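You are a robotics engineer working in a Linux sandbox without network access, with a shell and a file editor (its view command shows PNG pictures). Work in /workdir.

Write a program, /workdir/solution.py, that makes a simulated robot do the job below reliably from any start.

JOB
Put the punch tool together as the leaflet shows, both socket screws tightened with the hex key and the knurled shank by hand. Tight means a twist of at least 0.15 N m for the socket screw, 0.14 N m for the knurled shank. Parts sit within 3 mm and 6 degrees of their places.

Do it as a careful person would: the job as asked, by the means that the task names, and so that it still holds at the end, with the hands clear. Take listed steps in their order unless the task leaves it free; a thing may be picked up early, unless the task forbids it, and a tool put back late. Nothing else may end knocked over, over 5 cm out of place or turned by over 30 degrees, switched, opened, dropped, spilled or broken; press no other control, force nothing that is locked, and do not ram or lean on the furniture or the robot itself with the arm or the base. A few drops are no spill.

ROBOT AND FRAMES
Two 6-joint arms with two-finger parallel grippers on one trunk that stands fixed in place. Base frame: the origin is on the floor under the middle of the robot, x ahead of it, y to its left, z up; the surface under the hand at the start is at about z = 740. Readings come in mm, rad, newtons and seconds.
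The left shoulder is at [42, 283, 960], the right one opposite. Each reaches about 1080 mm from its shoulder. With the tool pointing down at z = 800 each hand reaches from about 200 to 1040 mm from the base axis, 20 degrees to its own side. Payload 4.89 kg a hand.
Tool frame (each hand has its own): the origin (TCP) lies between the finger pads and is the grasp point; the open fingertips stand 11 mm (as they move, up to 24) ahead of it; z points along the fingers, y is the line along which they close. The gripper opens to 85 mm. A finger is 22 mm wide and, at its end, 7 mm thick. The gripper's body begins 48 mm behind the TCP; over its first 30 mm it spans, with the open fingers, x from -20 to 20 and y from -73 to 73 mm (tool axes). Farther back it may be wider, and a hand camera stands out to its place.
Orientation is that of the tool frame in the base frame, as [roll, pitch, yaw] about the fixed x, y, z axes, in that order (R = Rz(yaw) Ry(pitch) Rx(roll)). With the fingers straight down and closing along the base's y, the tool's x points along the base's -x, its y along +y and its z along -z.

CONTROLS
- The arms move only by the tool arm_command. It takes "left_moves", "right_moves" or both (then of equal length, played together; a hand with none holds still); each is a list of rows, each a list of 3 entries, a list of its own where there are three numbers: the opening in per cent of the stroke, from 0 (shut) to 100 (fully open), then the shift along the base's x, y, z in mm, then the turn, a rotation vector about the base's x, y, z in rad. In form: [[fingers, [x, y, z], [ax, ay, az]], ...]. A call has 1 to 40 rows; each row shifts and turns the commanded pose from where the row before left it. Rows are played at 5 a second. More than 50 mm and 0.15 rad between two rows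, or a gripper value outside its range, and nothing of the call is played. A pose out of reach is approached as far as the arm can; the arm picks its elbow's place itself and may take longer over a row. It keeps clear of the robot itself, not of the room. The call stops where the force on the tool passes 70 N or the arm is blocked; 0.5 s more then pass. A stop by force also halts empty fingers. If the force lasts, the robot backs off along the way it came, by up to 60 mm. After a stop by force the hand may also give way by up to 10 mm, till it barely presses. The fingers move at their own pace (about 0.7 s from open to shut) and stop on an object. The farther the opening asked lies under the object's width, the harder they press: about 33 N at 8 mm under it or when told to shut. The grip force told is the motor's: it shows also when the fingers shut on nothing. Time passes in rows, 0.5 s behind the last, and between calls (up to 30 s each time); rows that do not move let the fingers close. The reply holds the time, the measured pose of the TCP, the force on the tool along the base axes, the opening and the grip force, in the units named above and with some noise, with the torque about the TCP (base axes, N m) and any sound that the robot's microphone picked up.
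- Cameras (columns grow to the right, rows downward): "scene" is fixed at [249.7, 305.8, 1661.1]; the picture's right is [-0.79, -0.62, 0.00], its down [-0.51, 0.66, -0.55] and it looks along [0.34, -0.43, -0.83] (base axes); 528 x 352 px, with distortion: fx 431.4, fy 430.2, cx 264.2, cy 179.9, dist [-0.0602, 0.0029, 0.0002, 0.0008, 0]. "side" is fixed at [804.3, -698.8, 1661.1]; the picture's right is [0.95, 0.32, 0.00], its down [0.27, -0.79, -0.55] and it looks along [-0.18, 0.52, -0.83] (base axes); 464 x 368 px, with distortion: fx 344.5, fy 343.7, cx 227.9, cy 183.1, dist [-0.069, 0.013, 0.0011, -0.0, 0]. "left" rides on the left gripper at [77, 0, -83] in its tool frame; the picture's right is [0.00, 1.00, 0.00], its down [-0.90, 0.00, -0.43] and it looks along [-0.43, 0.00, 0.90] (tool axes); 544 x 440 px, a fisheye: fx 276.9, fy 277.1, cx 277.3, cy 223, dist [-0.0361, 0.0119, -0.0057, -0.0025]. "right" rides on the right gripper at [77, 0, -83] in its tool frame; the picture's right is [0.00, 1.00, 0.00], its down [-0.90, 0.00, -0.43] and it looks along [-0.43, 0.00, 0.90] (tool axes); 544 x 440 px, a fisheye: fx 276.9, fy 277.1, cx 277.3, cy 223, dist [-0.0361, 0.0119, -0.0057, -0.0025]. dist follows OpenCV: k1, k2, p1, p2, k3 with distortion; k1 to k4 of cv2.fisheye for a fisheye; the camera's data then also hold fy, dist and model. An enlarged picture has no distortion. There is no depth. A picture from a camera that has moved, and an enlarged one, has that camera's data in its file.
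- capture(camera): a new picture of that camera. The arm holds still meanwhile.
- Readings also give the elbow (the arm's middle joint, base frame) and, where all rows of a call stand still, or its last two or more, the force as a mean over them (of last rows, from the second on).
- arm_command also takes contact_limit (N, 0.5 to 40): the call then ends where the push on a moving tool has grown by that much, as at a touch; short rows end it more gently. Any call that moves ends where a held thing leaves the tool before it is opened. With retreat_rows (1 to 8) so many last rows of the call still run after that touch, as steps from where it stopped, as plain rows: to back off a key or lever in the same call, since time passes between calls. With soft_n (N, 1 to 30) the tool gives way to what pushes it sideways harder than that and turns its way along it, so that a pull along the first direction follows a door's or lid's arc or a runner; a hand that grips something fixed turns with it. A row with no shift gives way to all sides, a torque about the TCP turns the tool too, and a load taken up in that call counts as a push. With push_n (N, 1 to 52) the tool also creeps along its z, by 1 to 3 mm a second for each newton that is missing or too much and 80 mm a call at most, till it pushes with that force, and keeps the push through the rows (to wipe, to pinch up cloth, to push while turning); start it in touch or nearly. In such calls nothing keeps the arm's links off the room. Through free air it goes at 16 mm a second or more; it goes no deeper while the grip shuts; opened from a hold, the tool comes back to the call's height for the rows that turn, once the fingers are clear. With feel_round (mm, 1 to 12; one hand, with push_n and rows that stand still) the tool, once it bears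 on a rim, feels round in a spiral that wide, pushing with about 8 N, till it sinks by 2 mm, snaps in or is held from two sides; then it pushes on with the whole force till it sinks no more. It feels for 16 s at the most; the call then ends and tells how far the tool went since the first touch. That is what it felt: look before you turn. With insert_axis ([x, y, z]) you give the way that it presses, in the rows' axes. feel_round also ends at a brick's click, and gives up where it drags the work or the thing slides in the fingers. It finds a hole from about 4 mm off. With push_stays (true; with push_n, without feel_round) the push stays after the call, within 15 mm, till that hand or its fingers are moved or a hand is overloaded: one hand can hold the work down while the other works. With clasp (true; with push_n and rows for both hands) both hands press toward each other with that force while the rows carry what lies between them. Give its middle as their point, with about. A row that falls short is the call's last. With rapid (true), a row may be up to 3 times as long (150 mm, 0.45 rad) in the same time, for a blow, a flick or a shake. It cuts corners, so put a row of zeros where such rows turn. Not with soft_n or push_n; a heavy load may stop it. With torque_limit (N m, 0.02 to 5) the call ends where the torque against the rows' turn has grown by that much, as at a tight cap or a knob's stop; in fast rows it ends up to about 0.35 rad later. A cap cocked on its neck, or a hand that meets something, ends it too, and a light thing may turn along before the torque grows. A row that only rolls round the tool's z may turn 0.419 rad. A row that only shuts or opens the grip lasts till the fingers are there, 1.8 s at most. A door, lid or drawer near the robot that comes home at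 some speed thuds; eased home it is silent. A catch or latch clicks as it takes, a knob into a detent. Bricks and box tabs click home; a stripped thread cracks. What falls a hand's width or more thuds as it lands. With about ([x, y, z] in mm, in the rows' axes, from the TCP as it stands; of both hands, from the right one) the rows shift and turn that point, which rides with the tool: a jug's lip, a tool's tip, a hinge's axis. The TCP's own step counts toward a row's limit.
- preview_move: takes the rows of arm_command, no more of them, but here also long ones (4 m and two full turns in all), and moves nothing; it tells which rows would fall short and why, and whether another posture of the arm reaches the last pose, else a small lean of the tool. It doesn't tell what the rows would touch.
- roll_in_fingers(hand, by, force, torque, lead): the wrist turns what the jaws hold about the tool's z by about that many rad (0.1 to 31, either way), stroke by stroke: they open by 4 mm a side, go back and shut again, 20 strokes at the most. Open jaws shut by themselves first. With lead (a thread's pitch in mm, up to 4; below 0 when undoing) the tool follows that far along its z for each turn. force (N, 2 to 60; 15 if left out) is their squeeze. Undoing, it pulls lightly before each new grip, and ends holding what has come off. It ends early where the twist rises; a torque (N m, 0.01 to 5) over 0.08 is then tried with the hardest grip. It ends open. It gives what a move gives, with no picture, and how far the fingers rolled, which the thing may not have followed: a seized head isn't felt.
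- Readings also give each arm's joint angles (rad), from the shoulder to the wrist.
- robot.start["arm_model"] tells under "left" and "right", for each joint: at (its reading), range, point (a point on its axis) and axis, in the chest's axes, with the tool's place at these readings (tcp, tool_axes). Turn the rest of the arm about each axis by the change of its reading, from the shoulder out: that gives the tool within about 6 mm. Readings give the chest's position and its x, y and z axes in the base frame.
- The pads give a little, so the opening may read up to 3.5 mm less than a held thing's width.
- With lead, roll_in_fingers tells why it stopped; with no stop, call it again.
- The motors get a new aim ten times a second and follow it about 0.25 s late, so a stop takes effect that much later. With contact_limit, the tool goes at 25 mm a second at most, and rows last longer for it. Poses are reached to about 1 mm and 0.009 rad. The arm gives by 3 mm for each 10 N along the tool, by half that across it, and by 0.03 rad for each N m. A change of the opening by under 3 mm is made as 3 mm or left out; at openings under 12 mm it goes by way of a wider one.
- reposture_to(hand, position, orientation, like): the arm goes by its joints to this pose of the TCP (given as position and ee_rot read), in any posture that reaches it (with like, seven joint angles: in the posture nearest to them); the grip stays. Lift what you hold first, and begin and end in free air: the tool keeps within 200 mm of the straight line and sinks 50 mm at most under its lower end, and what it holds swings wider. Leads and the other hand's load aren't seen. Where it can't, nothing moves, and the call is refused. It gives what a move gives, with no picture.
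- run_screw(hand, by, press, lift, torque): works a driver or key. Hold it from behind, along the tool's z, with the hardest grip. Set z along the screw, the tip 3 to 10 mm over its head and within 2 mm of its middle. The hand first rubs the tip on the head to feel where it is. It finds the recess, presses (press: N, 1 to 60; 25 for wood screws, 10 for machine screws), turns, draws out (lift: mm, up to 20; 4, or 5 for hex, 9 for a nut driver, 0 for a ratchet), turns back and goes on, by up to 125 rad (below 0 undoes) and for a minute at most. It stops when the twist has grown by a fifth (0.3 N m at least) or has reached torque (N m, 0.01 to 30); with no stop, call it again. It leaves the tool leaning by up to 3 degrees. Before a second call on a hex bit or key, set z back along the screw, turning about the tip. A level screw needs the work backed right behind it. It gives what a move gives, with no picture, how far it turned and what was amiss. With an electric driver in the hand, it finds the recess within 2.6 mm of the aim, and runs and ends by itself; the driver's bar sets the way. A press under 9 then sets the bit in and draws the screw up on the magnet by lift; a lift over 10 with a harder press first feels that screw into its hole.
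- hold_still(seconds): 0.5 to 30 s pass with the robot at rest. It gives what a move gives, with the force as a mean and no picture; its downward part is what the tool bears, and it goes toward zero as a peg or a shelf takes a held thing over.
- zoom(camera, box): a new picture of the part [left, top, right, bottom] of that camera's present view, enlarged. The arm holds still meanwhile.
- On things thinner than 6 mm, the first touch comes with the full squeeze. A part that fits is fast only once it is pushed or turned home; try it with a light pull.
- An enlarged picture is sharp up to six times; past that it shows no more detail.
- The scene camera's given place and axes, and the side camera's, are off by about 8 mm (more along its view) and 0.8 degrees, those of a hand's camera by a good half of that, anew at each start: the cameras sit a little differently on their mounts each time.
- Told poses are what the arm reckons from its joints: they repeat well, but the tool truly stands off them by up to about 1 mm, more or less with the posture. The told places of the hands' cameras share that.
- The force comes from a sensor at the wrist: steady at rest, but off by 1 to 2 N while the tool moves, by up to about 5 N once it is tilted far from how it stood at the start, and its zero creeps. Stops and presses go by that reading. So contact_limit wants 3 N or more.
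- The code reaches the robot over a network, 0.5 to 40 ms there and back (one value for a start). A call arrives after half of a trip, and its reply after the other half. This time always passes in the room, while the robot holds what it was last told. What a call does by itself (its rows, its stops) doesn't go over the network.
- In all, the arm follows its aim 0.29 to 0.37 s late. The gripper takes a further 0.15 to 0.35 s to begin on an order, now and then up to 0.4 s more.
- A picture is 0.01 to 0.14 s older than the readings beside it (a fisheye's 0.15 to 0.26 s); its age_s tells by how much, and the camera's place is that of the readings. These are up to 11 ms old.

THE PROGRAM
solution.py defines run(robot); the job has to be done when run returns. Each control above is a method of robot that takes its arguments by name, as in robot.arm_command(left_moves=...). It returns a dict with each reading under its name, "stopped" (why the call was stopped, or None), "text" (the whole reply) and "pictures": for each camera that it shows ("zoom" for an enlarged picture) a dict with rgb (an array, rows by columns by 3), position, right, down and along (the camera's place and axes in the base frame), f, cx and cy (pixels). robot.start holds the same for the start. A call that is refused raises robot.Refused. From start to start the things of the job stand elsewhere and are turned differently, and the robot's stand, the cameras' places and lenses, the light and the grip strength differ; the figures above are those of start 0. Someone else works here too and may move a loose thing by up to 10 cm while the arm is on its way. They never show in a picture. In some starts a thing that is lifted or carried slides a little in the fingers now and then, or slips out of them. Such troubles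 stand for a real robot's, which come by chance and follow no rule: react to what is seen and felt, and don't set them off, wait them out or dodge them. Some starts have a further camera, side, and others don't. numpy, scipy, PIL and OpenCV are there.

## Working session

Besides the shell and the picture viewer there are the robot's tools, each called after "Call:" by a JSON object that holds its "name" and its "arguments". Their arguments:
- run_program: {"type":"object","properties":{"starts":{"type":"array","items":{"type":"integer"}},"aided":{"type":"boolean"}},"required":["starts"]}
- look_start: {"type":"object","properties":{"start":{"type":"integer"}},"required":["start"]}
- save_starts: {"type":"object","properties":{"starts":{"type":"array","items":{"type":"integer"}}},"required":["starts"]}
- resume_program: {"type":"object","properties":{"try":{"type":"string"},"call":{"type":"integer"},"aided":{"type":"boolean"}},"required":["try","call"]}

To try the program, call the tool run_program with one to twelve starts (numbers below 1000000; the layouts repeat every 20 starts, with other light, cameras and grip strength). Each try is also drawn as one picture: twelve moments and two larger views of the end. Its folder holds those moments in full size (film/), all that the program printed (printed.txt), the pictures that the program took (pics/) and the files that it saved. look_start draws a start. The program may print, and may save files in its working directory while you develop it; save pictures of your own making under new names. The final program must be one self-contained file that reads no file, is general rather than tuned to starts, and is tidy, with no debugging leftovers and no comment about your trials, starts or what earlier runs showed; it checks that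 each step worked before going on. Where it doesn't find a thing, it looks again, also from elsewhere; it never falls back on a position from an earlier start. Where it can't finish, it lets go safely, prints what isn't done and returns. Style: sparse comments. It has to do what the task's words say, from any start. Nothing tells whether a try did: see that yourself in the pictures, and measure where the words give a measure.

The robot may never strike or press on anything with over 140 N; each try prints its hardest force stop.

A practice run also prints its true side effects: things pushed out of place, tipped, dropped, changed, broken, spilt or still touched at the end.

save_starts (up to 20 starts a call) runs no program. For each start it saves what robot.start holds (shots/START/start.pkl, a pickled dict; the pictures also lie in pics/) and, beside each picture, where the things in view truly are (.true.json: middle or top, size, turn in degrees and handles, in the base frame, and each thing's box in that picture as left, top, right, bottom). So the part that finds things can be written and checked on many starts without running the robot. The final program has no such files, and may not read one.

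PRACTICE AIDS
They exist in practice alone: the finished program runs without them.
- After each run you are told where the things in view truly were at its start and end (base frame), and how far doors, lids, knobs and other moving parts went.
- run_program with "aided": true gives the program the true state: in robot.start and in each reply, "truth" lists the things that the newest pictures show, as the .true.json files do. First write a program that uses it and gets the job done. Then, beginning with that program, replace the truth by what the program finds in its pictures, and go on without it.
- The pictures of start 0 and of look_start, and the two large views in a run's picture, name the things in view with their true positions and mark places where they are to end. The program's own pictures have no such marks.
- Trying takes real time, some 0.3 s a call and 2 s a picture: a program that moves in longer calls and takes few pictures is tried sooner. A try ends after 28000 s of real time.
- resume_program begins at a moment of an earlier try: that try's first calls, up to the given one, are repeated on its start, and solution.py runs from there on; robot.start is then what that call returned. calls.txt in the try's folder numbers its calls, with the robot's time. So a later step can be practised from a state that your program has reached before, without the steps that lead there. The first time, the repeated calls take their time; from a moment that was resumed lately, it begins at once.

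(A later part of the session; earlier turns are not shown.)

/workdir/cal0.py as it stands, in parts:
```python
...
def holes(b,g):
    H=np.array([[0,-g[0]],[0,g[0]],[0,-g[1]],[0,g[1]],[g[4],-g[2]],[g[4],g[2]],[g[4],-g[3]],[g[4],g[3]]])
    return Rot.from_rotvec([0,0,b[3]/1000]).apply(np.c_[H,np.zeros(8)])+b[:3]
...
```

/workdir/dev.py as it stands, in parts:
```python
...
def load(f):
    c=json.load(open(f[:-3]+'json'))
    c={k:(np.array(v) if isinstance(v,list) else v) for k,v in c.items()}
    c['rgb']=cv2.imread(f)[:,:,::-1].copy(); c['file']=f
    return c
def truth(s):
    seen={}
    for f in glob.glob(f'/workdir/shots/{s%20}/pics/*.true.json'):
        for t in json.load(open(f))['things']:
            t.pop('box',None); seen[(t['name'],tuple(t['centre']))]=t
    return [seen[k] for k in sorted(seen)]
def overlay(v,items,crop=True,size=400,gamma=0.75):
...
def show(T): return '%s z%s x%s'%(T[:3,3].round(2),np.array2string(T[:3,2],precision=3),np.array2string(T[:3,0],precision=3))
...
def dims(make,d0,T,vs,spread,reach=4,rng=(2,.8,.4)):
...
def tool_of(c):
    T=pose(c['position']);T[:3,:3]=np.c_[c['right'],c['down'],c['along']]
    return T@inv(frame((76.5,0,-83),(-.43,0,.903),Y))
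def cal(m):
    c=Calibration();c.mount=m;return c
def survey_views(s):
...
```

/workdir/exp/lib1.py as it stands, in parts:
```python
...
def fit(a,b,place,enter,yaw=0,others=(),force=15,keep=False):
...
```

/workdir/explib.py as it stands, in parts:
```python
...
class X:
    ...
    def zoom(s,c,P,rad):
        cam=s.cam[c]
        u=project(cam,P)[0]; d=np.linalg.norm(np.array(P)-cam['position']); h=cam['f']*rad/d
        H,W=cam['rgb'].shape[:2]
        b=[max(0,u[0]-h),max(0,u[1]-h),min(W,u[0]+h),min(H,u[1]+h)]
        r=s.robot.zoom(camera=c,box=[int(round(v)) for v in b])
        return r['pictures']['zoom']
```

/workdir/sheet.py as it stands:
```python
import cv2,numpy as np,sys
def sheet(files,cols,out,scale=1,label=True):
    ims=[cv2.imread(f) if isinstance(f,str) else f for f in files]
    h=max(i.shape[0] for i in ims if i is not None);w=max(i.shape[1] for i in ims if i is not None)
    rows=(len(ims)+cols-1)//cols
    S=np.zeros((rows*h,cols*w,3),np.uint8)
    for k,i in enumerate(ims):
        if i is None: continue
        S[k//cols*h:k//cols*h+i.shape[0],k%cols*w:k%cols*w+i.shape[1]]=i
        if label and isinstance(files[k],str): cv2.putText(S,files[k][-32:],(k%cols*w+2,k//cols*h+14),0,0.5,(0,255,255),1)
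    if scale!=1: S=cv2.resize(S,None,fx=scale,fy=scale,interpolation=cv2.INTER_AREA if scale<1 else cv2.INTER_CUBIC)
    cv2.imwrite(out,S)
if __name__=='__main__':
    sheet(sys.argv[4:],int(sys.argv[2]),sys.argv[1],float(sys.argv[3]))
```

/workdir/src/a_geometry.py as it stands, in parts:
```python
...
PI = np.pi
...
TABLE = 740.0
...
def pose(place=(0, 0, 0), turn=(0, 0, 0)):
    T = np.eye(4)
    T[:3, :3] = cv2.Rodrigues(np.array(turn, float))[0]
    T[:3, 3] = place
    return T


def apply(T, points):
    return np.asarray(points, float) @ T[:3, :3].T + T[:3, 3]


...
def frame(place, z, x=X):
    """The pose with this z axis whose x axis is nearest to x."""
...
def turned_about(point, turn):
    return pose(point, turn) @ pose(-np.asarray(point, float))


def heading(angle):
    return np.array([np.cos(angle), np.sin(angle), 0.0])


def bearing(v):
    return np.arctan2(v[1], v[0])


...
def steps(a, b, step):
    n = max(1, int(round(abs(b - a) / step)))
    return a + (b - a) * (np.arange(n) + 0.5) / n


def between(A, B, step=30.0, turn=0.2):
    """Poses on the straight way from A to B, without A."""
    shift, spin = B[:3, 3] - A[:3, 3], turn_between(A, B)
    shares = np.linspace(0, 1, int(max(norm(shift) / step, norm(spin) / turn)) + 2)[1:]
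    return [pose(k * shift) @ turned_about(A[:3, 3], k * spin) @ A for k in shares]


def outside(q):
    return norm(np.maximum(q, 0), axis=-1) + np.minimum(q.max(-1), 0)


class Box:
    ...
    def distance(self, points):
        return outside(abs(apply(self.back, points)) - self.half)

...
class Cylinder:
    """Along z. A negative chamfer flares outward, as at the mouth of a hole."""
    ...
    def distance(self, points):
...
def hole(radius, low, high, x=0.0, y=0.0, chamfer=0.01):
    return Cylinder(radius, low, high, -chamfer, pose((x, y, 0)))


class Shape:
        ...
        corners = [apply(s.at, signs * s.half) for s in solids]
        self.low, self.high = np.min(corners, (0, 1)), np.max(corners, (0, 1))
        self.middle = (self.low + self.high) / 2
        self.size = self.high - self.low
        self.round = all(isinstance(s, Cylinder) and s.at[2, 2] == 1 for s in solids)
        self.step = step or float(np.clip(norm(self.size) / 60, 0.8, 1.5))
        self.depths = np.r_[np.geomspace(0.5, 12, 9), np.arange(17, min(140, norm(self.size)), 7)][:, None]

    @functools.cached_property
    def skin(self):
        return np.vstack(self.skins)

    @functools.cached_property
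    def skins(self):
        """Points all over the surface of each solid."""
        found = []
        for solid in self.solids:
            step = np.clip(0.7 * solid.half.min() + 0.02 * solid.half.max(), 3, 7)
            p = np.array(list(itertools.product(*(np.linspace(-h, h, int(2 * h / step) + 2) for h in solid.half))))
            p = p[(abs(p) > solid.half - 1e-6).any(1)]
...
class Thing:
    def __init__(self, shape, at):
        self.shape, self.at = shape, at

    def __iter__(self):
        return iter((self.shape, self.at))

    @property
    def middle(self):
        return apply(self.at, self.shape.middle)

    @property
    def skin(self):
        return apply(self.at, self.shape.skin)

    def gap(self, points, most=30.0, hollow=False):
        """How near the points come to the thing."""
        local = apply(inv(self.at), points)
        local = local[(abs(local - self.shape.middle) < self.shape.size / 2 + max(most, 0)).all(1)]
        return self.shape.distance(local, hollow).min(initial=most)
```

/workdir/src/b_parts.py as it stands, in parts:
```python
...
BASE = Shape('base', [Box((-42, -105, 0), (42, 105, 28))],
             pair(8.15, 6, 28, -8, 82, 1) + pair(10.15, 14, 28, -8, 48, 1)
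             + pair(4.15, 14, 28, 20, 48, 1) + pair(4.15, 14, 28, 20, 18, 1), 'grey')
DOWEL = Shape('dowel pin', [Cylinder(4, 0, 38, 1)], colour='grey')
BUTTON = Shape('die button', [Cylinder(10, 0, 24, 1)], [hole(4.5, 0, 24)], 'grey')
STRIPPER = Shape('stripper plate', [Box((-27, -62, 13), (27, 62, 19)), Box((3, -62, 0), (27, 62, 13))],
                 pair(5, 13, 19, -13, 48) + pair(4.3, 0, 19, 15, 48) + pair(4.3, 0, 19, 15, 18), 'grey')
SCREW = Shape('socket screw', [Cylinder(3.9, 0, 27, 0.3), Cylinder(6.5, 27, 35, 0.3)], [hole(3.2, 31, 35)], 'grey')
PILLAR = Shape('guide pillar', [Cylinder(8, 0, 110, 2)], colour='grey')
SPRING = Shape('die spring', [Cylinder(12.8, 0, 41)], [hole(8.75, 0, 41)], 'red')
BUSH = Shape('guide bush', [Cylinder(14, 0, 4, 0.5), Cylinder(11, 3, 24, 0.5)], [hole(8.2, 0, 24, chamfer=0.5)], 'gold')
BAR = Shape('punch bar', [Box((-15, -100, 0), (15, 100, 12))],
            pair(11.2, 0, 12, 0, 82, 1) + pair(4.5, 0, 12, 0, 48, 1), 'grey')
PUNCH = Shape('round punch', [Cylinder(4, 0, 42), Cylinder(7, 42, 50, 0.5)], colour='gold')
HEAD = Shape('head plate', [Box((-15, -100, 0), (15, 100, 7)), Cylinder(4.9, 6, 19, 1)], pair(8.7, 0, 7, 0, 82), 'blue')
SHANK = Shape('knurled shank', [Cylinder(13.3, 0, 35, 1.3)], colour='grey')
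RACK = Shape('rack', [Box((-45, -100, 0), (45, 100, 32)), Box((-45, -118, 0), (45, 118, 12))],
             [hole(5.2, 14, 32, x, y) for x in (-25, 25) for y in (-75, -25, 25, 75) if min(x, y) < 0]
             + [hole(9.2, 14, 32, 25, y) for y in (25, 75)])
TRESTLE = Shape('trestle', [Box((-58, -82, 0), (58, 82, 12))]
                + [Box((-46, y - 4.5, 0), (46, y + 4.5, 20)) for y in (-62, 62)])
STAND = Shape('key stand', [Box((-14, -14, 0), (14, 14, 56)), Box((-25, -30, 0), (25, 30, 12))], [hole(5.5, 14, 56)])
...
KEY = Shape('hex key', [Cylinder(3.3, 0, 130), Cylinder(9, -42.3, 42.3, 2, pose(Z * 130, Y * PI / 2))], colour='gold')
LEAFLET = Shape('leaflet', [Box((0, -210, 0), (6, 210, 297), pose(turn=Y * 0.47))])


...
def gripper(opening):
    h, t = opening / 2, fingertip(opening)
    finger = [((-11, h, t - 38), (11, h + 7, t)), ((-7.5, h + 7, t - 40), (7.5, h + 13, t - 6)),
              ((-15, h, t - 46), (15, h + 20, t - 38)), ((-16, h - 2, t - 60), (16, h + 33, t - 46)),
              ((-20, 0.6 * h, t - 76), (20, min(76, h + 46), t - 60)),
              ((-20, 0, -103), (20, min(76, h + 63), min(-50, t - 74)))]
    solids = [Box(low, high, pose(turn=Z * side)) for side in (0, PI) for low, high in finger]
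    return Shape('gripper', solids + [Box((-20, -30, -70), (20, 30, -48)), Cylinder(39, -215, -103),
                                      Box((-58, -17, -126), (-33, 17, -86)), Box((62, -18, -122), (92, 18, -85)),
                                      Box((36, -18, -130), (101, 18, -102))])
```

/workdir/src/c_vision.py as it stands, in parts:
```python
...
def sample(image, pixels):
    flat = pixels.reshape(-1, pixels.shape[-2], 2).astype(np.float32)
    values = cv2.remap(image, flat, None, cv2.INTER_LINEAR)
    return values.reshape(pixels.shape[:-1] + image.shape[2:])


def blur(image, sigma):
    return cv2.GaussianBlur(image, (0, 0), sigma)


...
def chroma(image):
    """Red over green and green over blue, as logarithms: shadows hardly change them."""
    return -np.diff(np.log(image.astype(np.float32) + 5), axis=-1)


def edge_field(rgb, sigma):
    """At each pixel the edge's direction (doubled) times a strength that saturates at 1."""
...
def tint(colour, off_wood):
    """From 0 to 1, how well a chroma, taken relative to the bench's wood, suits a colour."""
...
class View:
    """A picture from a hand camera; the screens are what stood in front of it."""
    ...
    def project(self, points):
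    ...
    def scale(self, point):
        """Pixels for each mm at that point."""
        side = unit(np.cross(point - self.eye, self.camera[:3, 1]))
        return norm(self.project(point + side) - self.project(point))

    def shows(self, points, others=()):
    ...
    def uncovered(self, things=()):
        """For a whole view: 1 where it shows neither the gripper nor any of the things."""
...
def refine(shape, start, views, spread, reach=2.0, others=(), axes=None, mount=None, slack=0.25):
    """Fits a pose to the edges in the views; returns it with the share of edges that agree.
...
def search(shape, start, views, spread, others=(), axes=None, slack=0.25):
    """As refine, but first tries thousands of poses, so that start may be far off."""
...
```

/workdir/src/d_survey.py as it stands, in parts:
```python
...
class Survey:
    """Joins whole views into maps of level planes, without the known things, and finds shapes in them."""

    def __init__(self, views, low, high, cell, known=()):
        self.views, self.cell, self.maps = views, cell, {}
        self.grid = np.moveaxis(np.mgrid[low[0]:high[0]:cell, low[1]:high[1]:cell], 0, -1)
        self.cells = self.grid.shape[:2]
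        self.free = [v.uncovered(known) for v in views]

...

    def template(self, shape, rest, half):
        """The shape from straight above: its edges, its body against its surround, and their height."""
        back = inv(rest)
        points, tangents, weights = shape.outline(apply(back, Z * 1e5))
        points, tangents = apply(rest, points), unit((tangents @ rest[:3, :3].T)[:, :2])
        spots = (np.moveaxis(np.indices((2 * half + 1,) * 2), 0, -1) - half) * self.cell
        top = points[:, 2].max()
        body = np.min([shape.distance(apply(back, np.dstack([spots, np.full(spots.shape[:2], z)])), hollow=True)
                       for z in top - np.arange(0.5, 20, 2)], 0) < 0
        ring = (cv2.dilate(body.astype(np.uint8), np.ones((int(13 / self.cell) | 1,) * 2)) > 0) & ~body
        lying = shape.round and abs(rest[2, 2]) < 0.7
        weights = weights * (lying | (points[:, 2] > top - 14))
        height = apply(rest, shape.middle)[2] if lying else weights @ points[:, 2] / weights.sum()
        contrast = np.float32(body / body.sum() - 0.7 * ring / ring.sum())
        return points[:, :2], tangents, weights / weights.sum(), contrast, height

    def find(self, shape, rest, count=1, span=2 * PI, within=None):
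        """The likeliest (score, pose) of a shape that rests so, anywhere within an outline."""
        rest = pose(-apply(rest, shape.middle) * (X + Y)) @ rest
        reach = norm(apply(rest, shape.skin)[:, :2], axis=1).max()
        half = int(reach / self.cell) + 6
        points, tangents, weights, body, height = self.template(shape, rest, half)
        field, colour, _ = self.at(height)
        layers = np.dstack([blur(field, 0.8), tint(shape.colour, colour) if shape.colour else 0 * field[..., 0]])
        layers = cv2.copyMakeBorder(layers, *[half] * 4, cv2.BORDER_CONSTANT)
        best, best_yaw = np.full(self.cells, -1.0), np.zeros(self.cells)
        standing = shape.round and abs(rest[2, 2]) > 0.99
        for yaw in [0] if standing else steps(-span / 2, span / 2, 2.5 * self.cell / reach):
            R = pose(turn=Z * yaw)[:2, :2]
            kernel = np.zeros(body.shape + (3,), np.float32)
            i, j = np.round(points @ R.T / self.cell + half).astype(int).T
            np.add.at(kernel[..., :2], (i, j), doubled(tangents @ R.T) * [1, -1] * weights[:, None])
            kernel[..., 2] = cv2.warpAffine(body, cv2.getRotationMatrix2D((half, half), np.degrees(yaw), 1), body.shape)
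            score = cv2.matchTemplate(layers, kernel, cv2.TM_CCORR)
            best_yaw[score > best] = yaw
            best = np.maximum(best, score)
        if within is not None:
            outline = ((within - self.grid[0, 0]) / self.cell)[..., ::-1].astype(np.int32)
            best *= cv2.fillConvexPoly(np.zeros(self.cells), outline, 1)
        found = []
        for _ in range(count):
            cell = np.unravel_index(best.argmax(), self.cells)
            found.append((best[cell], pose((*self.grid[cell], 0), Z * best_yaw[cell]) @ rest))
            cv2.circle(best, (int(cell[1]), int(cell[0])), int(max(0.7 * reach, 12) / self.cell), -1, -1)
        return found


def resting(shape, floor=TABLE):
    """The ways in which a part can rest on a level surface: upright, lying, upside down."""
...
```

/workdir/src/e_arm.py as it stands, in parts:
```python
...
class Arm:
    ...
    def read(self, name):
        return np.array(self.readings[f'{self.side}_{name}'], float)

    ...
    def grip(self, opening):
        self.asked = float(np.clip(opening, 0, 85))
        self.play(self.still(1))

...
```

View /tmp/a.png

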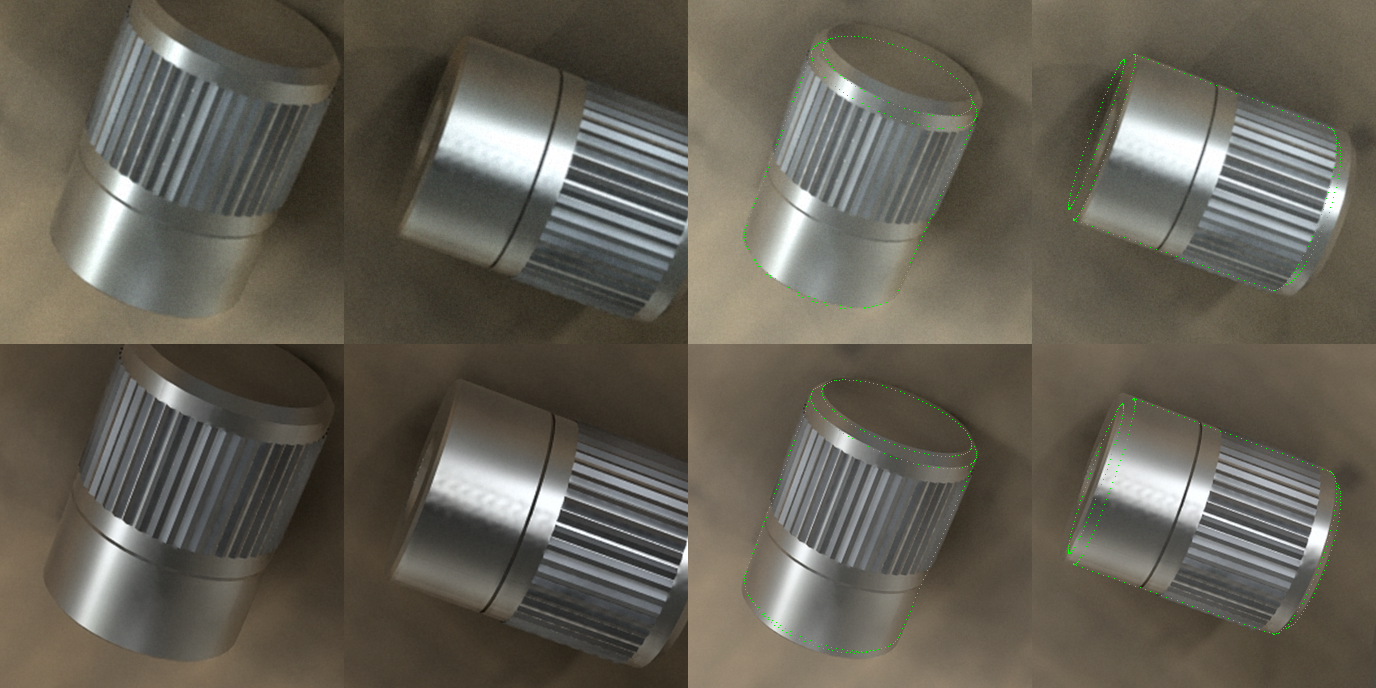

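```bash
cd /workdir && cat > t8.py <<'E'
from dev import *
out=[]
mk=lambda r,g,a,b,l,c,k,f:Shape('shank',[Cylinder(r,f,g,.3),Cylinder(r-.01,g-3,l,c),Cylinder(k,a,b)],[hole(4.5,f,12)])
def rough(at,views):
    tot=0
    for v in views:
        arc=[13.4*heading(bearing(apply(inv(at),v.eye))+t)+29*Z for t in steps(-.9,.9,.04)]
        tot+=abs(np.diff(sample(v.rgb,v.project(apply(at,arc))).sum(-1,dtype=float),2)).mean()
    return tot
for run in ('010_start23','010_start63'):
    S=pickle.load(open(f'runs/{run}/state.pkl','rb'));C=cal(S['right'][0])
    vs=[View(load(f),C) for f in sorted(glob.glob(f'runs/{run}/pics/*zoom.png')) if norm(tool_of(load(f))[:2,3]-(578,-339))<30]
    d=[13,13,16,34,38,1.5,13.5,0]
    T,s=search(mk(*d),frame((584,-353,753.5),(-.41,.912,0)),vs,[2,2,.3,.01,.01,.1]);print(show(T),s)
    sh,T=dims(mk,d,T,vs,[1,1,.3,.01,.01,.03],1,(1.5,.6,.3))
    print(rough(T,vs),rough(T@pose(Z*38,Y*PI),vs))
    out+=[overlay(v,[(sh,T)],size=344) for v in vs]
sheet(out,4,'/tmp/a.png')
E
python3 t8.py
```

```text
[ 582.48 -351.28  754.14] z[-0.393  0.919 -0.005] x[0.92  0.393 0.001] 0.35096116733265104
shank [13.49 12.81 15.66 34.3  36.8   2.51 13.5  -0.07] [ 582.74 -350.98  754.28] z[-0.406  0.914 -0.008] x[0.914 0.406 0.001] 0.5
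327.37209302325584 35.3953488372093
[ 582.57 -351.58  754.26] z[-0.399  0.917 -0.008] x[0.917 0.399 0.001] 0.3614113643579554
shank [13.04 12.78 15.62 34.41 36.65  2.44 13.43 -0.11] [ 582.77 -351.49  754.49] z[-0.404  0.914 -0.018] x[0.915 0.404 0.001] 0.51
305.3255813953488 35.418604651162795
```

View /tmp/a.png

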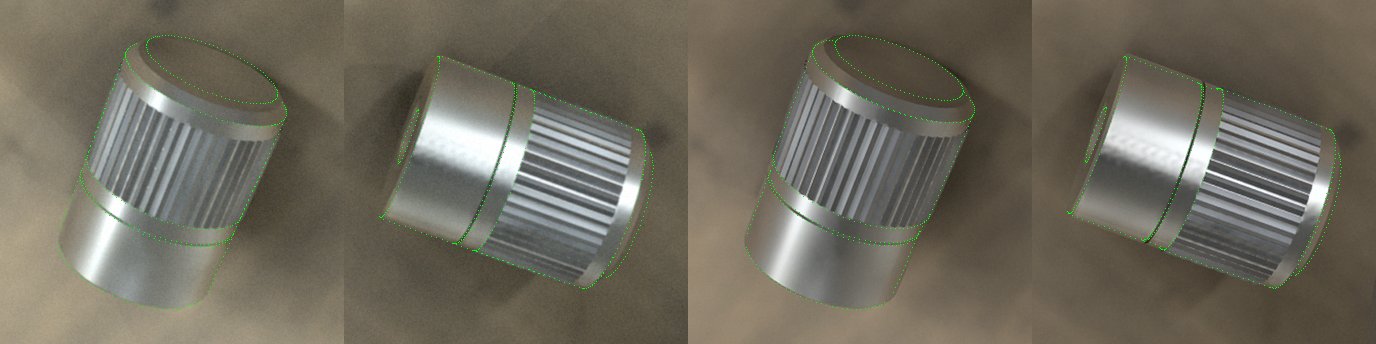

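```bash
cd /workdir && sed -i 's/d=\[13,13,16,34,38,1.5,13.5,0\]/d=[13.3,12.8,15.6,31.7,36.3,2,13.7,0]/; s/(1.5,.6,.3)/(.8,.4,.2)/' t8.py && python3 t8.py
```

```text
[ 582.66 -351.04  753.99] z[-0.4    0.916 -0.009] x[ 0.916  0.4   -0.001] 0.4648518211349278
shank [13.68 13.03 15.62 31.82 36.25  2.12 13.7  -0.05] [ 582.88 -351.03  753.85] z[-0.404  0.915 -0.013] x[ 0.915  0.404 -0.001] 0.5
325.2093023255814 38.53488372093023
[ 582.69 -351.44  753.94] z[-0.401  0.916 -0.012] x[0.916 0.401 0.005] 0.4999957714130128
shank [13.48 12.9  15.6  31.75 36.3   2.17 13.5  -0.1 ] [ 582.85 -351.36  754.18] z[-0.405  0.914 -0.013] x[0.914 0.405 0.005] 0.53
317.2325581395349 35.0
```

View /tmp/a.png

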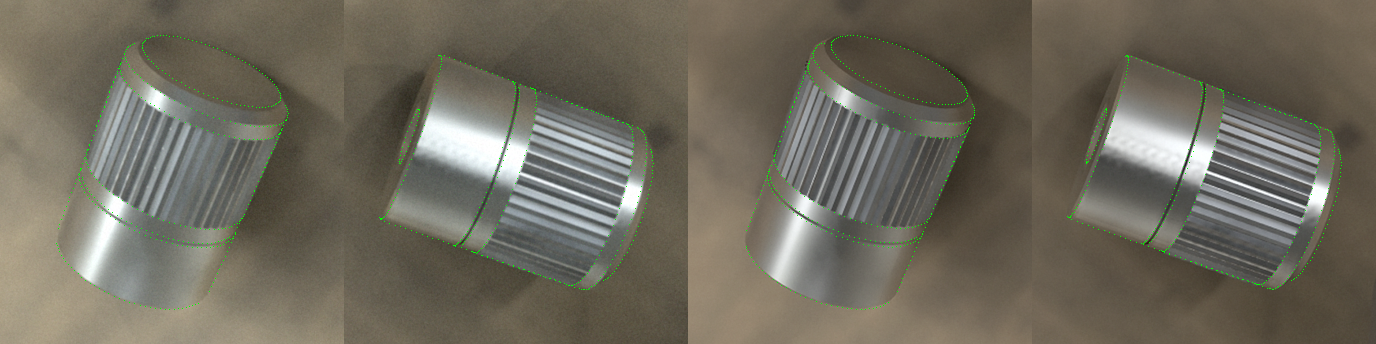

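```bash
cd /workdir && python3 - <<'E'
p='src/b_parts.py';s=open(p).read()
s=s.replace("SHANK = Shape('knurled shank', [Cylinder(13.3, 0, 35, 1.3)], colour='grey')","""SHANK = Shape('knurled shank', [Cylinder(13.5, 0, 13, 0.3), Cylinder(13.6, 15.7, 31.8), Cylinder(13.5, 10, 36.3, 2.1)],
              [hole(4.5, 0, 12)], 'grey')""")
s=s.replace("LEAFLET = Shape('leaflet', [Box((0, -210, 0), (6, 210, 297), pose(turn=Y * 0.47))])\n",'''MARGIN = Shape('lower margin of the leaflet', [Box((0, -210, 0), (30, 210, 1))], colour='grey')
SHEET = Shape('sheet', [Box((0, -210, 0), (1, 210, 297), pose(turn=Y * 0.47))])
LEAFLET = Shape('leaflet', [Box((-5, -216, 0), (40, 216, 305), pose(turn=Y * 0.47))], colour='grey')

# In the leaflet's order: the part, where its foot sits on the base, and how far above that it starts to enter.
STEPS = [(shape, (x, side * y, z), entry) for shape, x, y, z, entry in (
    (DOWEL, 20, 48, 14, 14), (BUTTON, -8, 48, 14, 14), (STRIPPER, 5, 0, 28, 24), (SCREW, 20, 18, 27.5, 19.5),
    (PILLAR, -8, 82, 5, 23), (SPRING, -8, 82, 28, 87), (BUSH, -8, 82, 69, 46), (BAR, -8, 0, 73, 42),
    (PUNCH, -8, 48, 43, 42), (HEAD, -8, 0, 93, 22), (SHANK, -8, 0, 105, 7)) for side in ((-1, 1) if y else (0,))]
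KIT = [shape for shape, _, _ in STEPS] + [KEY]
PRESS_FITS = (DOWEL, BUTTON, BAR)
THREAD = {SCREW: 7.5, SHANK: 5.0}
HOLE_FLOOR = 14

# The width between the pads, the height of the fingertips in a straight grip, and that of a slanted grip.
GRIPS = {DOWEL: (8, 24, 31), BUTTON: (20, 15.5, 15), STRIPPER: (54, 3, 3), SCREW: (13, 28, 31), PILLAR: (16, 82, 65),
         SPRING: (25, 24, 28), BUSH: (22, 9, 16), BAR: (30, -4, 1.5), PUNCH: (14, 42.5, 46), HEAD: (30, -4, 1.5),
         SHANK: (27, 17, 24), KEY: (18, 106, 100)}
''')
s=s.replace('''@functools.cache
def gripper(opening):
    h, t''','''@functools.cache
def gripper(opening):
    """Its first four solids are the fingers' ends."""
    h, t''').replace("for side in (0, PI) for low, high in finger]","for low, high in finger for side in (0, PI)]")
open(p,'w').write(s)

p='src/a_geometry.py';s=open(p).read()
s=s.replace('''def outside(q):''','''def densely(path):
    return [path[0]] + [T for A, B in zip(path, path[1:]) for T in between(A, B)]


def raised(T, by):
    return pose(Z * by) @ T


def rectangle(low, high):
    return cv2.convexHull(np.float32(list(itertools.product(*zip(low[:2], high[:2])))))


def outside(q):''')
s=s.replace('''    def gap(self, points, most=30.0, hollow=False):''','''    @property
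    def dots(self):
        return self.skin[::len(self.shape.skin) // 25 + 1]

    def reversed(self):
        """The same thing the other way round."""
        return Thing(self.shape, self.at @ turned_about(self.shape.middle, PI * (X if self.shape.round else Z)))

    def gap(self, points, most=30.0):''').replace("return self.shape.distance(local, hollow).min(initial=most)","return self.shape.distance(local).min(initial=most) if len(local) else most")
open(p,'w').write(s)

p='src/d_survey.py';s=open(p).read()
a=s.index('    def __init__(self, views, low');b=s.index('    def template(')
s=s[:a]+'''    def __init__(self, views, cell, known=()):
        self.views, self.cell, self.maps = views, cell, {}
        self.free = [v.uncovered(known) for v in views]

    def flatten(self, view, free, grid, height):
        """The cells that the view covers, its weighted layers there, and last the weight."""
        eye = view.eye
        low, high = ((eye[:2] + side * 1.3 * (eye[2] - height) - grid[0, 0]) / self.cell for side in (-1, 1))
        part = tuple(slice(int(np.clip(a, 0, n - 9)), int(np.clip(b, 9, n))) for a, b, n in zip(low, high, grid.shape))
        spots = grid[part]
        pixels = view.project(np.dstack([spots, np.full(spots.shape[:2], height)]))
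        slant = norm(spots - eye[:2], axis=2) / (eye[2] - height)
        weight = np.float32(np.maximum(2 * blur(sample(free, pixels), 2) - 1, 0) / (0.3 + slant ** 2) ** 2)
        rgb = sample(blur(view.rgb, self.cell / 3.5), pixels)
        layers = np.dstack([edge_field(rgb, 0.5), chroma(rgb) - view.calibration.wood, np.ones_like(weight)])
        return part, layers * weight[..., None]

    def at(self, height, within):
        """On a level plane: the cells' places, the edge field, the chroma relative to wood, and what is seen."""
        key = 2 * round(height / 2), within.tobytes()
        if key not in self.maps:
            low, high = within.min((0, 1)) - 60, within.max((0, 1)) + 60
            grid = np.moveaxis(np.mgrid[low[0]:high[0]:self.cell, low[1]:high[1]:self.cell], 0, -1)
            total = np.zeros(grid.shape[:2] + (5,), np.float32)
            for view, free in zip(self.views, self.free):
                part, layers = self.flatten(view, free, grid, key[0])
                total[part] += layers
            self.maps = {key: [grid, *np.split(total / (total[..., 4:] + 0.01), [2, 4], -1)]}
        return self.maps[key]

    def top(self, within):
        """The outline of the bench's top."""
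        grid, _, colour, seen = self.at(TABLE, within)
        wood = (tint('wood', colour) * seen[..., 0] > 0.7).astype(np.uint8)
        wood = cv2.morphologyEx(wood, cv2.MORPH_OPEN, np.ones((int(30 / self.cell) | 1,) * 2))
        _, labels, sizes, _ = cv2.connectedComponentsWithStats(wood)
        return cv2.convexHull(grid[labels == 1 + sizes[1:, cv2.CC_STAT_AREA].argmax()].astype(np.float32))

'''+s[b:]
s=s.replace("def find(self, shape, rest, count=1, span=2 * PI, within=None):","def find(self, shape, rest, within, count=1, span=2 * PI):")
s=s.replace("field, colour, _ = self.at(height)","grid, field, colour, _ = self.at(height, within)")
s=s.replace("np.full(self.cells, -1.0), np.zeros(self.cells)","np.zeros((2, *grid.shape[:2]))")
s=s.replace('''        if within is not None:
            outline = ((within - self.grid[0, 0]) / self.cell)[..., ::-1].astype(np.int32)
            best *= cv2.fillConvexPoly(np.zeros(self.cells), outline, 1)
''','''        best *= cv2.fillConvexPoly(0 * best, ((within - grid[0, 0]) / self.cell)[..., ::-1].astype(np.int32), 1)
''').replace("best.argmax(), self.cells)","best.argmax(), best.shape)").replace("found.append((best[cell], pose((*self.grid[cell], 0), Z * best_yaw[cell]) @ rest))","found.append((best[cell], Thing(shape, pose((*grid[cell], 0), Z * best_yaw[cell]) @ rest)))").replace("(score, pose) of","(score, thing) of")
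open(p,'w').write(s)
E
cat > src/e_bench.py <<'E'


# ---------------------------------------------------------------- the bench

def knurl_showing(at, views):
    """How rough the shank looks where its knurl should be."""
    total = 0.0
    for view in views:
        facing = bearing(apply(inv(at), view.eye))
        arc = [13.5 * heading(facing + turn) + 28 * Z for turn in steps(-0.9, 0.9, 0.04)]
        total += abs(np.diff(sample(view.rgb, view.project(apply(at, arc))).sum(-1, dtype=float), 2)).mean()
    return total


class Bench:
    """What is known about the things on the bench."""
    CELL, CORNER, CELLS = 10, np.array([0, -1000]), (130, 200)

    def __init__(self):
        self.fixed, self.loose, self.fitted, self.phantoms = {}, [], [], []
        self.top = rectangle((240, -800), (1040, 660))

    @property
    def base(self):
        return self.fixed[BASE].at

    def things(self, *without):
        return [t for t in [*self.fixed.values(), *self.fitted, *self.loose] if t not in without]

    def missing(self):
        known = [t.shape for t in self.loose + self.fitted]
        return [shape for shape in dict.fromkeys(KIT) if known.count(shape) < KIT.count(shape)]

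    def match(self, thing, views):
        """Fits a roughly placed thing to the whole views that show it best; returns its score."""
        others = self.things(thing)
        views = sorted(views, key=lambda v: norm(v.eye - thing.middle))[:7]
        views = sorted(views, key=lambda v: -v.shows(thing.dots, others).mean() * v.scale(thing.middle))[:4]
        spread = [2, 2, 1, 0.03, 0.03, 0.15] if thing.shape.round else [3, 3, 0.3, 0.002, 0.002, 0.05]
        thing.at, score = refine(*thing, views, spread, 2.5 if thing.shape.round else 4, others, slack=0.6)
        return score

    def locate(self, survey, shape, within, span=1.0):
        """The best (score, thing) of a fixture."""
        found = survey.find(shape, pose(Z * TABLE), within, 2, span)
        return max(((rough * self.match(thing, survey.views), thing) for rough, thing in found), key=lambda f: f[0])

    def furnish(self, views):
        """Finds the fixtures and the parts."""
        survey = Survey(views, 3)
        self.top = survey.top(self.top)
        sheet = Thing(SHEET, survey.find(MARGIN, pose(Z * TABLE), self.top, span=1.0)[0][1].at)
        if self.match(sheet, views) > 0.35:
            self.fixed[LEAFLET] = Thing(LEAFLET, sheet.at)
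        score, rack = self.locate(survey, RACK, self.top)
        if score > 0.12:
            self.fixed[RACK] = rack
        self.spot_large(survey, self.top)
        for shape, carried in ((STAND, [KEY]), (TRESTLE, [BAR, HEAD])):
            places = [t.at[:3, 3] for t in self.loose if t.shape in carried and t.at[2, 3] > TABLE + 8]
            if places and shape not in self.fixed:
                within = rectangle(np.mean(places, 0) - 12, np.mean(places, 0) + 12)
                self.fixed[shape] = self.locate(survey, shape, within, 0.3)[1]
        self.spot_small(views, self.top)

    def admit(self, guesses, least):
        """Takes the best guesses for missing parts that are not in each other's way."""
        for score, thing in sorted(guesses, key=lambda g: -g[0]):
            if any(p.shape is thing.shape and norm(p.middle - thing.middle) < 6 for p in self.phantoms):
                score *= 0.6
            others = self.loose + self.fitted
            if score > least and thing.shape in self.missing() and all(t.gap(thing.skin) > -2.5 for t in others):
                if all(norm(t.middle - thing.middle) > 9 for t in others):
                    self.loose.append(thing)

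    def guesses(self, survey, shape, rest, within, count=3):
        found = survey.find(shape, rest, within, count, PI if shape in (BAR, HEAD) else 2 * PI)
        found += [(rough, thing.reversed()) for rough, thing in found if shape is STRIPPER]
        return [(rough * self.match(thing, survey.views), thing) for rough, thing in found if rough > 0.4]

    def spot_large(self, survey, within):
        guesses = []
        usual = [(KEY, pose(Z * HOLE_FLOOR)), (BAR, pose(Z * 20)), (HEAD, pose(Z * 20)), (STRIPPER, pose())]
        fallen = [(KEY, pose(Z * 3, X * 1.525)), (BAR, pose()), (HEAD, pose()), (STRIPPER, turned_about(3 * X, -0.409 * Y))]
        for rests, least in ((usual, 0.5), (fallen, 0.35)):
            for shape, rest in rests:
                if shape in self.missing():
                    guesses += self.guesses(survey, shape, raised(rest, TABLE), within, 2)
            self.admit(guesses, least)

    def in_rack(self, views):
        """Guesses for the parts that may stand in the rack's holes."""
        for shape, socket in itertools.product(self.missing(), RACK.holes if RACK in self.fixed else ()):
            if shape.round and 0 < socket.radius - shape.solids[0].radius < 2:
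                thing = Thing(shape, self.fixed[RACK].at @ pose((*socket.at[:2, 3], HOLE_FLOOR)))
                yield 1.5 * self.match(thing, views) - 0.2, thing

    def ledges(self, within):
        """The height and outline of each level face on which a part may have come to rest."""
        for shape, at in self.things():
            for skin in () if shape.round or shape in (LEAFLET, KEY) else shape.skins:
                points = apply(at, skin)
                outline = cv2.convexHull(np.float32(points[:, :2]))
                if cv2.intersectConvexConvex(outline, within)[0] > 0:
                    yield points[:, 2].max(), outline

    def spot_small(self, views, within):
        guesses = list(self.in_rack(views))
        self.admit(guesses, 0.42)
        table = [(TABLE, within)]
        for floors, ways, least in ((table, [0], 0.45), (table, [1], 0.33), (table, [2], 0.33),
                                    (list(self.ledges(within)), [0, 1], 0.22)):
            shapes = [shape for shape in self.missing() if shape.round]
            if shapes:
                hidden = [t for t in self.things() if t.shape.colour and (floors is table or t.shape.round)]
                survey = Survey(views, 1.5, hidden)
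                for (floor, outline), shape, way in itertools.product(floors, shapes, ways):
                    guesses += self.guesses(survey, shape, resting(shape, floor)[way], outline, 3 if floors is table else 1)
                self.admit(guesses, least)

    def examine(self, thing, views):
        """Fits a loose part to close views; returns its score."""
        shape, others = thing.shape, self.things(thing)
        lying = abs(thing.at[2, 2]) < 0.7
        spread = [2, 2, 2, 0.12, 0.12, 0.12] if lying else [2, 2, 1, 0.03, 0.03, 0.03]
        spread = spread if shape.round or shape is KEY else [2, 2, 1, 0.01, 0.01, 0.02]
        ways = [thing, thing.reversed()] if shape in (SCREW, PUNCH, BUSH, SHANK, STRIPPER) else [thing]
        fits = [search(*way, views, spread, others) for way in ways]
        thing.at, score = max(fits, key=lambda fit: fit[1] * (knurl_showing(fit[0], views) if shape is SHANK else 1))
        return score

    def cell(self, points):
        return tuple(np.clip((points[:, :2] - self.CORNER) / self.CELL, 0, np.array(self.CELLS) - 1).astype(int).T)

    def relief(self):
        """The height of the things over each cell."""
        heights = np.full(self.CELLS, TABLE)
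        for skin in (thing.skin for thing in self.things()):
            np.maximum.at(heights, self.cell(skin), skin[:, 2])
        return heights

    def level(self, points, poses):
        """The tool's least height at which these points of it clear everything, even a stray upright part."""
        heights = np.maximum(cv2.dilate(self.relief(), np.ones((5, 5))), TABLE + 50) + 15
        return max(T[2, 3] + (heights[self.cell(p)] - p[:, 2]).max() for T in poses for p in [apply(T, points)])

    def gap(self, points, *without, most=30.0):
        """How near the points come to the things, or to the walls behind the bench."""
        walls = (self.top.max((0, 1)) + [15, 45] - points[:, :2]).min()
        return min([walls, most] + [t.gap(points, most) for t in self.things(*without)])

    def room(self, tool, opening, *without):
        """From 0 to 2, how much room the gripper has there; below 0 where it has too little."""
        skins = gripper(round(opening)).skins
        fingers, body = apply(tool, np.vstack(skins[:4])), apply(tool, np.vstack(skins[4:]))
        near = (self.gap(fingers, *without, most=6) - 0.4) / 5.6
        if near < 0 or fingers[:, 2].min() < TABLE - 1:
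            return -1.0
        far = (min(self.gap(np.vstack([body, body[::3] + 50 * Z]), *without), body[:, 2].min() - TABLE) - 4) / 26
        return np.sqrt(near) + np.sqrt(far) if far > 0 else -1.0

    def free_spot(self, near):
        """A point of the bench's top with room around it."""
        free = cv2.fillConvexPoly(np.zeros(self.CELLS, np.uint8), np.int32((self.top - self.CORNER) / self.CELL)[..., ::-1].copy(), 1)
        room = cv2.distanceTransform(free * (self.relief() < TABLE + 1), cv2.DIST_L2, 3) * self.CELL
        spots = (np.moveaxis(np.indices(self.CELLS), 0, -1) + 0.5) * self.CELL + self.CORNER
        worth = np.minimum(room, 125) - 0.15 * norm(spots - near[:2], axis=2) - 0.3 * abs(spots[..., 0] - 520)
        return np.r_[spots[np.unravel_index(worth.argmax(), self.CELLS)], TABLE]
E
git init -q 2>/dev/null; mv src/e_arm.py src/f_arm.py
cat > t9.py <<'E'
from dev import *
out=[]
for s in map(int,sys.argv[1:]):
    vs,B=survey_views(s);t=time.time();b=Bench();b.fixed[BASE]=Thing(BASE,B);b.furnish(vs)
    tr=truth(s);o=[]
    for x in tr:
        d=min([norm(np.array(x['centre'])-th.middle) for th in b.loose if x['name']==th.shape.name]+[999])
        if d>3.5: o.append('%s %.0f'%(x['name'],d))
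    print(s,round(time.time()-t),'missing',[m.name for m in b.missing()],'off',o,{k.name[:4]:(v.at[:2,3]-B[:2,3]).round().tolist() for k,v in b.fixed.items() if k in (STAND,TRESTLE)},[(th.shape.name[-5:],th.middle.round().tolist(),round(th.at[2,2],1)) for th in b.loose if th.shape in (SCREW,SHANK)])
    pickle.dump(([(t.shape.name,t.at) for t in b.fixed.values()],[(t.shape.name,t.at) for t in b.loose],b.top),open(f'/tmp/bench{s}.pkl','wb'))
E
export OMP_NUM_THREADS=1 OPENBLAS_NUM_THREADS=1; (python3 t9.py 20 22 25 26 27 28 > /tmp/o1 2>&1 &  python3 t9.py 31 33 35 36 37 39 >/tmp/o2 2>&1; wait); cat /tmp/o1 /tmp/o2 | sed 's/np.float64//g; s/\.0\b//g'
```

```text
20 48 missing [] off ['socket screw 39'] {'key ': [-38, 388], 'tres': [121, -279]} [('screw', [672, -46, 745], (0.1)), ('shank', [440, -165, 754], (-0)), ('screw', [692, -481, 777], (0.1))]
22 74 missing ['knurled shank'] off [] {'key ': [-38, 389], 'tres': [122, -278]} [('screw', [693, -72, 746], (0.1)), ('screw', [670, 7, 757], (0.1))]
25 52 missing [] off [] {'key ': [-38, 389], 'tres': [121, -278]} [('screw', [615, 89, 772], (1)), ('screw', [640, -60, 746], (0.1)), ('shank', [653, -220, 754], (-0))]
26 66 missing ['round punch'] off ['round punch 71'] {'key ': [-37, 388], 'tres': [124, -277]} [('screw', [665, 88, 773], (1)), ('screw', [688, -46, 747], (0.1)), ('shank', [470, -409, 757], (-1))]
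27 61 missing [] off ['socket screw 144'] {'key ': [-37, 389], 'tres': [122, -277]} [('screw', [676, 78, 746], (0.1)), ('screw', [408, 219, 764], (0.1)), ('shank', [641, -237, 753], (-0))]
28 70 missing [] off ['guide bush 469'] {'key ': [-38, 389], 'tres': [122, -279]} [('screw', [706, 267, 745], (0.1)), ('screw', [701, 174, 745], (0.1)), ('shank', [537, -198, 752], (-0))]
31 60 missing [] off ['socket screw 84'] {'key ': [-33, 389], 'tres': [122, -278]} [('screw', [633, 148, 745], (0.1)), ('screw', [540, 289, 762], (0.1)), ('shank', [544, -199, 758], (-1))]
33 49 missing [] off [] {'key ': [-38, 389], 'tres': [122, -279]} [('screw', [714, 239, 772], (1)), ('screw', [715, 189, 772], (1)), ('shank', [437, -145, 752], (0))]
35 52 missing [] off [] {'key ': [-38, 389], 'tres': [122, -278]} [('screw', [615, 89, 773], (1)), ('screw', [663, -46, 746], (0.1)), ('shank', [515, -365, 754], (-0))]
36 65 missing [] off ['guide bush 399'] {'key ': [-36, 379], 'tres': [122, -279]} [('screw', [610, 93, 746], (0.1)), ('screw', [621, 169, 746], (0.1)), ('shank', [447, -251, 753], (0))]
37 52 missing [] off [] {'key ': [-38, 389], 'tres': [122, -278]} [('screw', [564, 106, 745], (0.1)), ('screw', [584, 139, 746], (0.1)), ('shank', [379, -249, 754], (0))]
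39 68 missing [] off [] {'key ': [-37, 389], 'tres': [122, -278]} [('screw', [632, 198, 745], (0.1)), ('screw', [229, 109, 745], (0.1)), ('shank', [989, -323, 752], (-0))]
```

```bash
cd /workdir && cat > t10.py <<'E'
from dev import *
import cProfile,pstats
s=int(sys.argv[1]);names=sys.argv[2].split(',')
old=Bench.guesses
def g(self,survey,shape,rest,within,count=3):
    r=[];m=self.match
    def mm(th,vs): x=m(th,vs);r.append(x);return x
    self.match=mm;o=old(self,survey,shape,rest,within,count);del self.match
    if any(n in shape.name for n in names) and o and max(a for a,_ in o)>.15: print(s,shape.name[-5:],'z%d u%.0f'%(rest[2,3],rest[2,2]),*['(%.2f*%.2f %d,%d)'%(a/e,e,*th.middle[:2]) for (a,th),e in zip(o,r) if e>0])
    return o
Bench.guesses=g
vs,B=survey_views(s);b=Bench();b.fixed[BASE]=Thing(BASE,B)
print([(x['name'][-5:],x['centre']) for x in truth(s) if any(n in x['name'] for n in names)])
if len(sys.argv)>3:
    cProfile.run('b.furnish(vs)','/tmp/prof');pstats.Stats('/tmp/prof').sort_stats('cumtime').print_stats(22)
else: b.furnish(vs)
E
export OMP_NUM_THREADS=1 OPENBLAS_NUM_THREADS=1; ( (python3 t10.py 28 bush; python3 t10.py 39 screw,shank; python3 t10.py 20 screw) > /tmp/o1 2>&1 &  (python3 t10.py 26 punch,shank; python3 t10.py 27 screw p | cut -c1-130 ) >/tmp/o2 2>&1; wait); cat /tmp/o1 /tmp/o2 | grep -v '^$'
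```

```text
[(' bush', [397.0, 3.0, 752.0]), (' bush', [783.0, -262.0, 752.0])]
28  bush z740 u1 (0.90*0.57 783,-264) (0.88*0.14 382,-690) (0.77*0.25 882,-697)
28  bush z754 u-0 (1.20*0.27 384,-704) (1.03*0.21 700,-744) (0.94*0.26 884,-710)
28  bush z764 u-1 (1.03*0.23 383,-695) (0.75*0.25 879,-697) (0.69*0.25 692,-738)
28  bush z786 u-0 (0.45*0.36 623,358)
28  bush z766 u-0 (0.46*0.38 651,361)
28  bush z751 u1 (0.56*0.38 698,-199)
28  bush z766 u-0 (0.48*0.35 699,-200)
28  bush z774 u-0 (0.47*0.39 673,-220)
28  bush z772 u1 (0.42*0.36 647,-196)
[('screw', [632.0, 198.0, 745.0])]
39 screw z740 u1 (0.95*0.30 619,-253) (0.91*0.14 239,98) (0.82*0.13 241,287)
39 shank z740 u1 (0.92*0.23 509,-352) (0.91*0.17 970,-332) (0.68*0.22 618,-247)
39 screw z743 u0 (1.15*0.27 229,109) (1.08*0.22 229,-153) (0.94*0.56 632,197)
39 shank z753 u0 (0.86*0.28 516,-347) (0.80*0.33 988,-323) (0.60*0.21 236,-292)
39 screw z775 u-1 (0.99*0.27 646,97) (0.97*0.10 238,95) (0.94*0.16 243,-144)
39 shank z776 u-1 (0.97*0.25 513,-350) (0.84*0.13 975,-332) (0.65*0.19 228,-307)
39 screw z771 u0 (0.84*0.31 644,37)
39 shank z768 u1 (0.83*0.20 573,-144)
39 shank z781 u0 (0.80*0.23 635,-139)
39 screw z755 u0 (0.58*0.39 642,98)
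39 screw z752 u1 (0.90*0.23 759,-333)
39 screw z755 u0 (0.71*0.28 707,-282)
39 shank z752 u1 (0.75*0.24 695,-284)
39 shank z765 u0 (0.84*0.23 700,-278)
39 shank z760 u1 (0.62*0.27 694,-389)
39 shank z773 u0 (0.80*0.26 696,-384)
39 screw z763 u0 (0.72*0.31 710,-263)
39 shank z760 u1 (0.66*0.23 695,-267)
39 screw z762 u0 (0.86*0.37 463,96)
39 shank z772 u0 (0.75*0.21 447,74)
39 screw z756 u0 (0.86*0.30 446,87)
39 screw z767 u1 (0.86*0.19 751,-337)
39 screw z771 u0 (0.72*0.30 759,-233)
39 shank z767 u1 (0.85*0.20 749,-236)
39 shank z780 u0 (0.85*0.23 756,-241)
39 screw z775 u0 (0.81*0.27 686,-274)
39 shank z772 u1 (0.82*0.20 692,-289)
39 shank z785 u0 (0.81*0.21 694,-358)
[('screw', [672.0, -8.0, 752.0])]
20 screw z740 u1 (0.90*0.28 587,-332) (0.85*0.27 460,-88) (0.85*0.10 241,-310)
20 screw z743 u0 (0.99*0.54 672,-46) (0.84*0.29 433,-163) (0.75*0.28 228,-270)
20 screw z775 u-1 (0.97*0.11 902,-534) (0.92*0.09 331,-520) (0.92*0.23 678,-501)
20 screw z771 u0 (0.76*0.30 644,-236)
20 screw z755 u0 (0.61*0.31 667,-5)
20 screw z752 u1 (1.03*0.30 757,-431)
20 screw z755 u0 (0.77*0.42 714,-485)
20 screw z763 u0 (0.75*0.29 713,-483)
20 screw z763 u0 (0.70*0.29 708,-368)
20 screw z772 u1 (0.70*0.23 691,-484)
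20 screw z775 u0 (0.84*0.30 691,-480)
20 screw z767 u1 (0.95*0.21 750,-432)
20 screw z762 u0 (0.80*0.31 828,121)
20 screw z756 u0 (0.83*0.27 863,231)
[('h bar', [707.0, -432.0, 766.0]), ('punch', [761.0, 45.0, 765.0]), ('punch', [830.0, 29.0, 765.0])]
26 h bar z760 u1 (1.13*0.53 707,-432) (0.65*0.27 852,-147)
26 punch z740 u1 (1.15*0.60 760,43) (0.83*0.23 529,-512) (0.68*0.15 572,256)
26 shank z740 u1 (0.95*0.21 470,-406) (0.84*0.19 512,-205) (0.76*0.21 460,-407)
26 punch z743 u0 (0.69*0.31 725,206) (0.63*0.26 671,208) (0.57*0.00 704,206)
26 shank z753 u0 (0.84*0.22 469,-402) (0.67*0.25 461,-414) (0.61*0.15 228,-288)
26 punch z790 u-1 (0.83*0.14 803,35) (0.79*0.23 713,88) (0.70*0.21 664,41)
26 shank z776 u-1 (0.96*0.26 469,-408) (0.79*0.22 461,-407) (0.70*0.15 230,-300)
26 shank z781 u0 (0.74*0.21 578,-236)
26 punch z756 u0 (0.64*0.27 722,210)
26 shank z752 u1 (0.81*0.23 708,-377)
26 shank z765 u0 (0.88*0.26 708,-460)
26 shank z759 u1 (0.69*0.27 700,-484)
26 shank z773 u0 (0.78*0.22 697,-486)
26 shank z772 u1 (0.80*0.20 696,-456)
26 shank z785 u0 (0.85*0.22 705,-408)
[('screw', [623.0, 212.0, 745.0])]
27 screw z740 u1 (1.08*0.30 692,-457) (0.97*0.32 436,-241) (0.92*0.16 241,-142)
27 screw z743 u0 (1.08*0.22 228,-150) (1.01*0.60 676,78) (0.95*0.29 228,104)
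27 screw z775 u-1 (0.89*0.15 242,-142) (0.83*0.15 753,440) (0.83*0.19 231,91)
27 screw z771 u0 (0.84*0.32 643,37)
27 screw z755 u0 (0.43*0.48 662,326)
27 screw z751 u1 (0.83*0.24 754,-334)
27 screw z755 u0 (0.67*0.41 719,-278)
27 screw z762 u0 (0.85*0.36 407,219)
27 screw z756 u0 (0.88*0.35 400,197)
27 screw z767 u1 (0.87*0.19 751,-336)
27 screw z771 u0 (0.73*0.25 756,-232)
27 screw z775 u0 (0.83*0.30 696,-277)
Thu Dec 31 13:50:32 2026    /tmp/prof
         8787620 function calls (8774157 primitive calls) in 69.588 seconds
   Ordered by: cumulative time
   List reduced from 251 to 22 due to restriction <22>
   ncalls  tottime  percall  cumtime  percall filename:lineno(function)
        1    0.000    0.000   69.588   69.588 {built-in method builtins.exec}
        1    0.000    0.000   69.588   69.588 <string>:1(<module>)
        1    0.000    0.000   69.588   69.588 /workdir/src/e_bench.py:48(furnish)
       66    0.002    0.000   55.342    0.839 /workdir/t10.py:5(g)
       66    0.002    0.000   55.340    0.838 /workdir/src/e_bench.py:76(guesses)
        1    0.003    0.003   46.402   46.402 /workdir/src/e_bench.py:107(spot_small)
      102    0.003    0.000   35.650    0.350 /workdir/src/e_bench.py:34(match)
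       70    0.543    0.008   33.166    0.474 /workdir/src/d_survey.py:67(find)
      102    0.531    0.005   32.912    0.323 /workdir/src/c_vision.py:175(refine)
       75    0.000    0.000   24.289    0.324 /workdir/t10.py:7(mm)
     1360    0.030    0.000   21.709    0.016 /workdir/src/c_vision.py:154(trace)
     1360    0.055    0.000   21.195    0.016 /workdir/src/c_vision.py:137(edges)
    36328    0.220    0.000   18.646    0.001 /workdir/src/a_geometry.py:183(distance)
     1228   18.551    0.015   18.551    0.015 {matchTemplate}
     2074    1.017    0.000   17.307    0.008 /workdir/src/c_vision.py:90(shows)
   412440   15.577    0.000   15.577    0.000 {method 'reduce' of 'numpy.ufunc' objects}
        1    0.000    0.000   13.332   13.332 /workdir/src/e_bench.py:81(spot_large)
       71    0.235    0.003   12.994    0.183 /workdir/src/d_survey.py:30(at)
      840    0.754    0.001   12.728    0.015 /workdir/src/d_survey.py:17(flatten)
    78208    0.913    0.000   11.738    0.000 /workdir/src/a_geometry.py:102(distance)
   108181    1.041    0.000   11.490    0.000 /workdir/src/a_geometry.py:92(outside)
    46471    3.083    0.000    9.360    0.000 /workdir/src/c_vision.py:76(project)
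```

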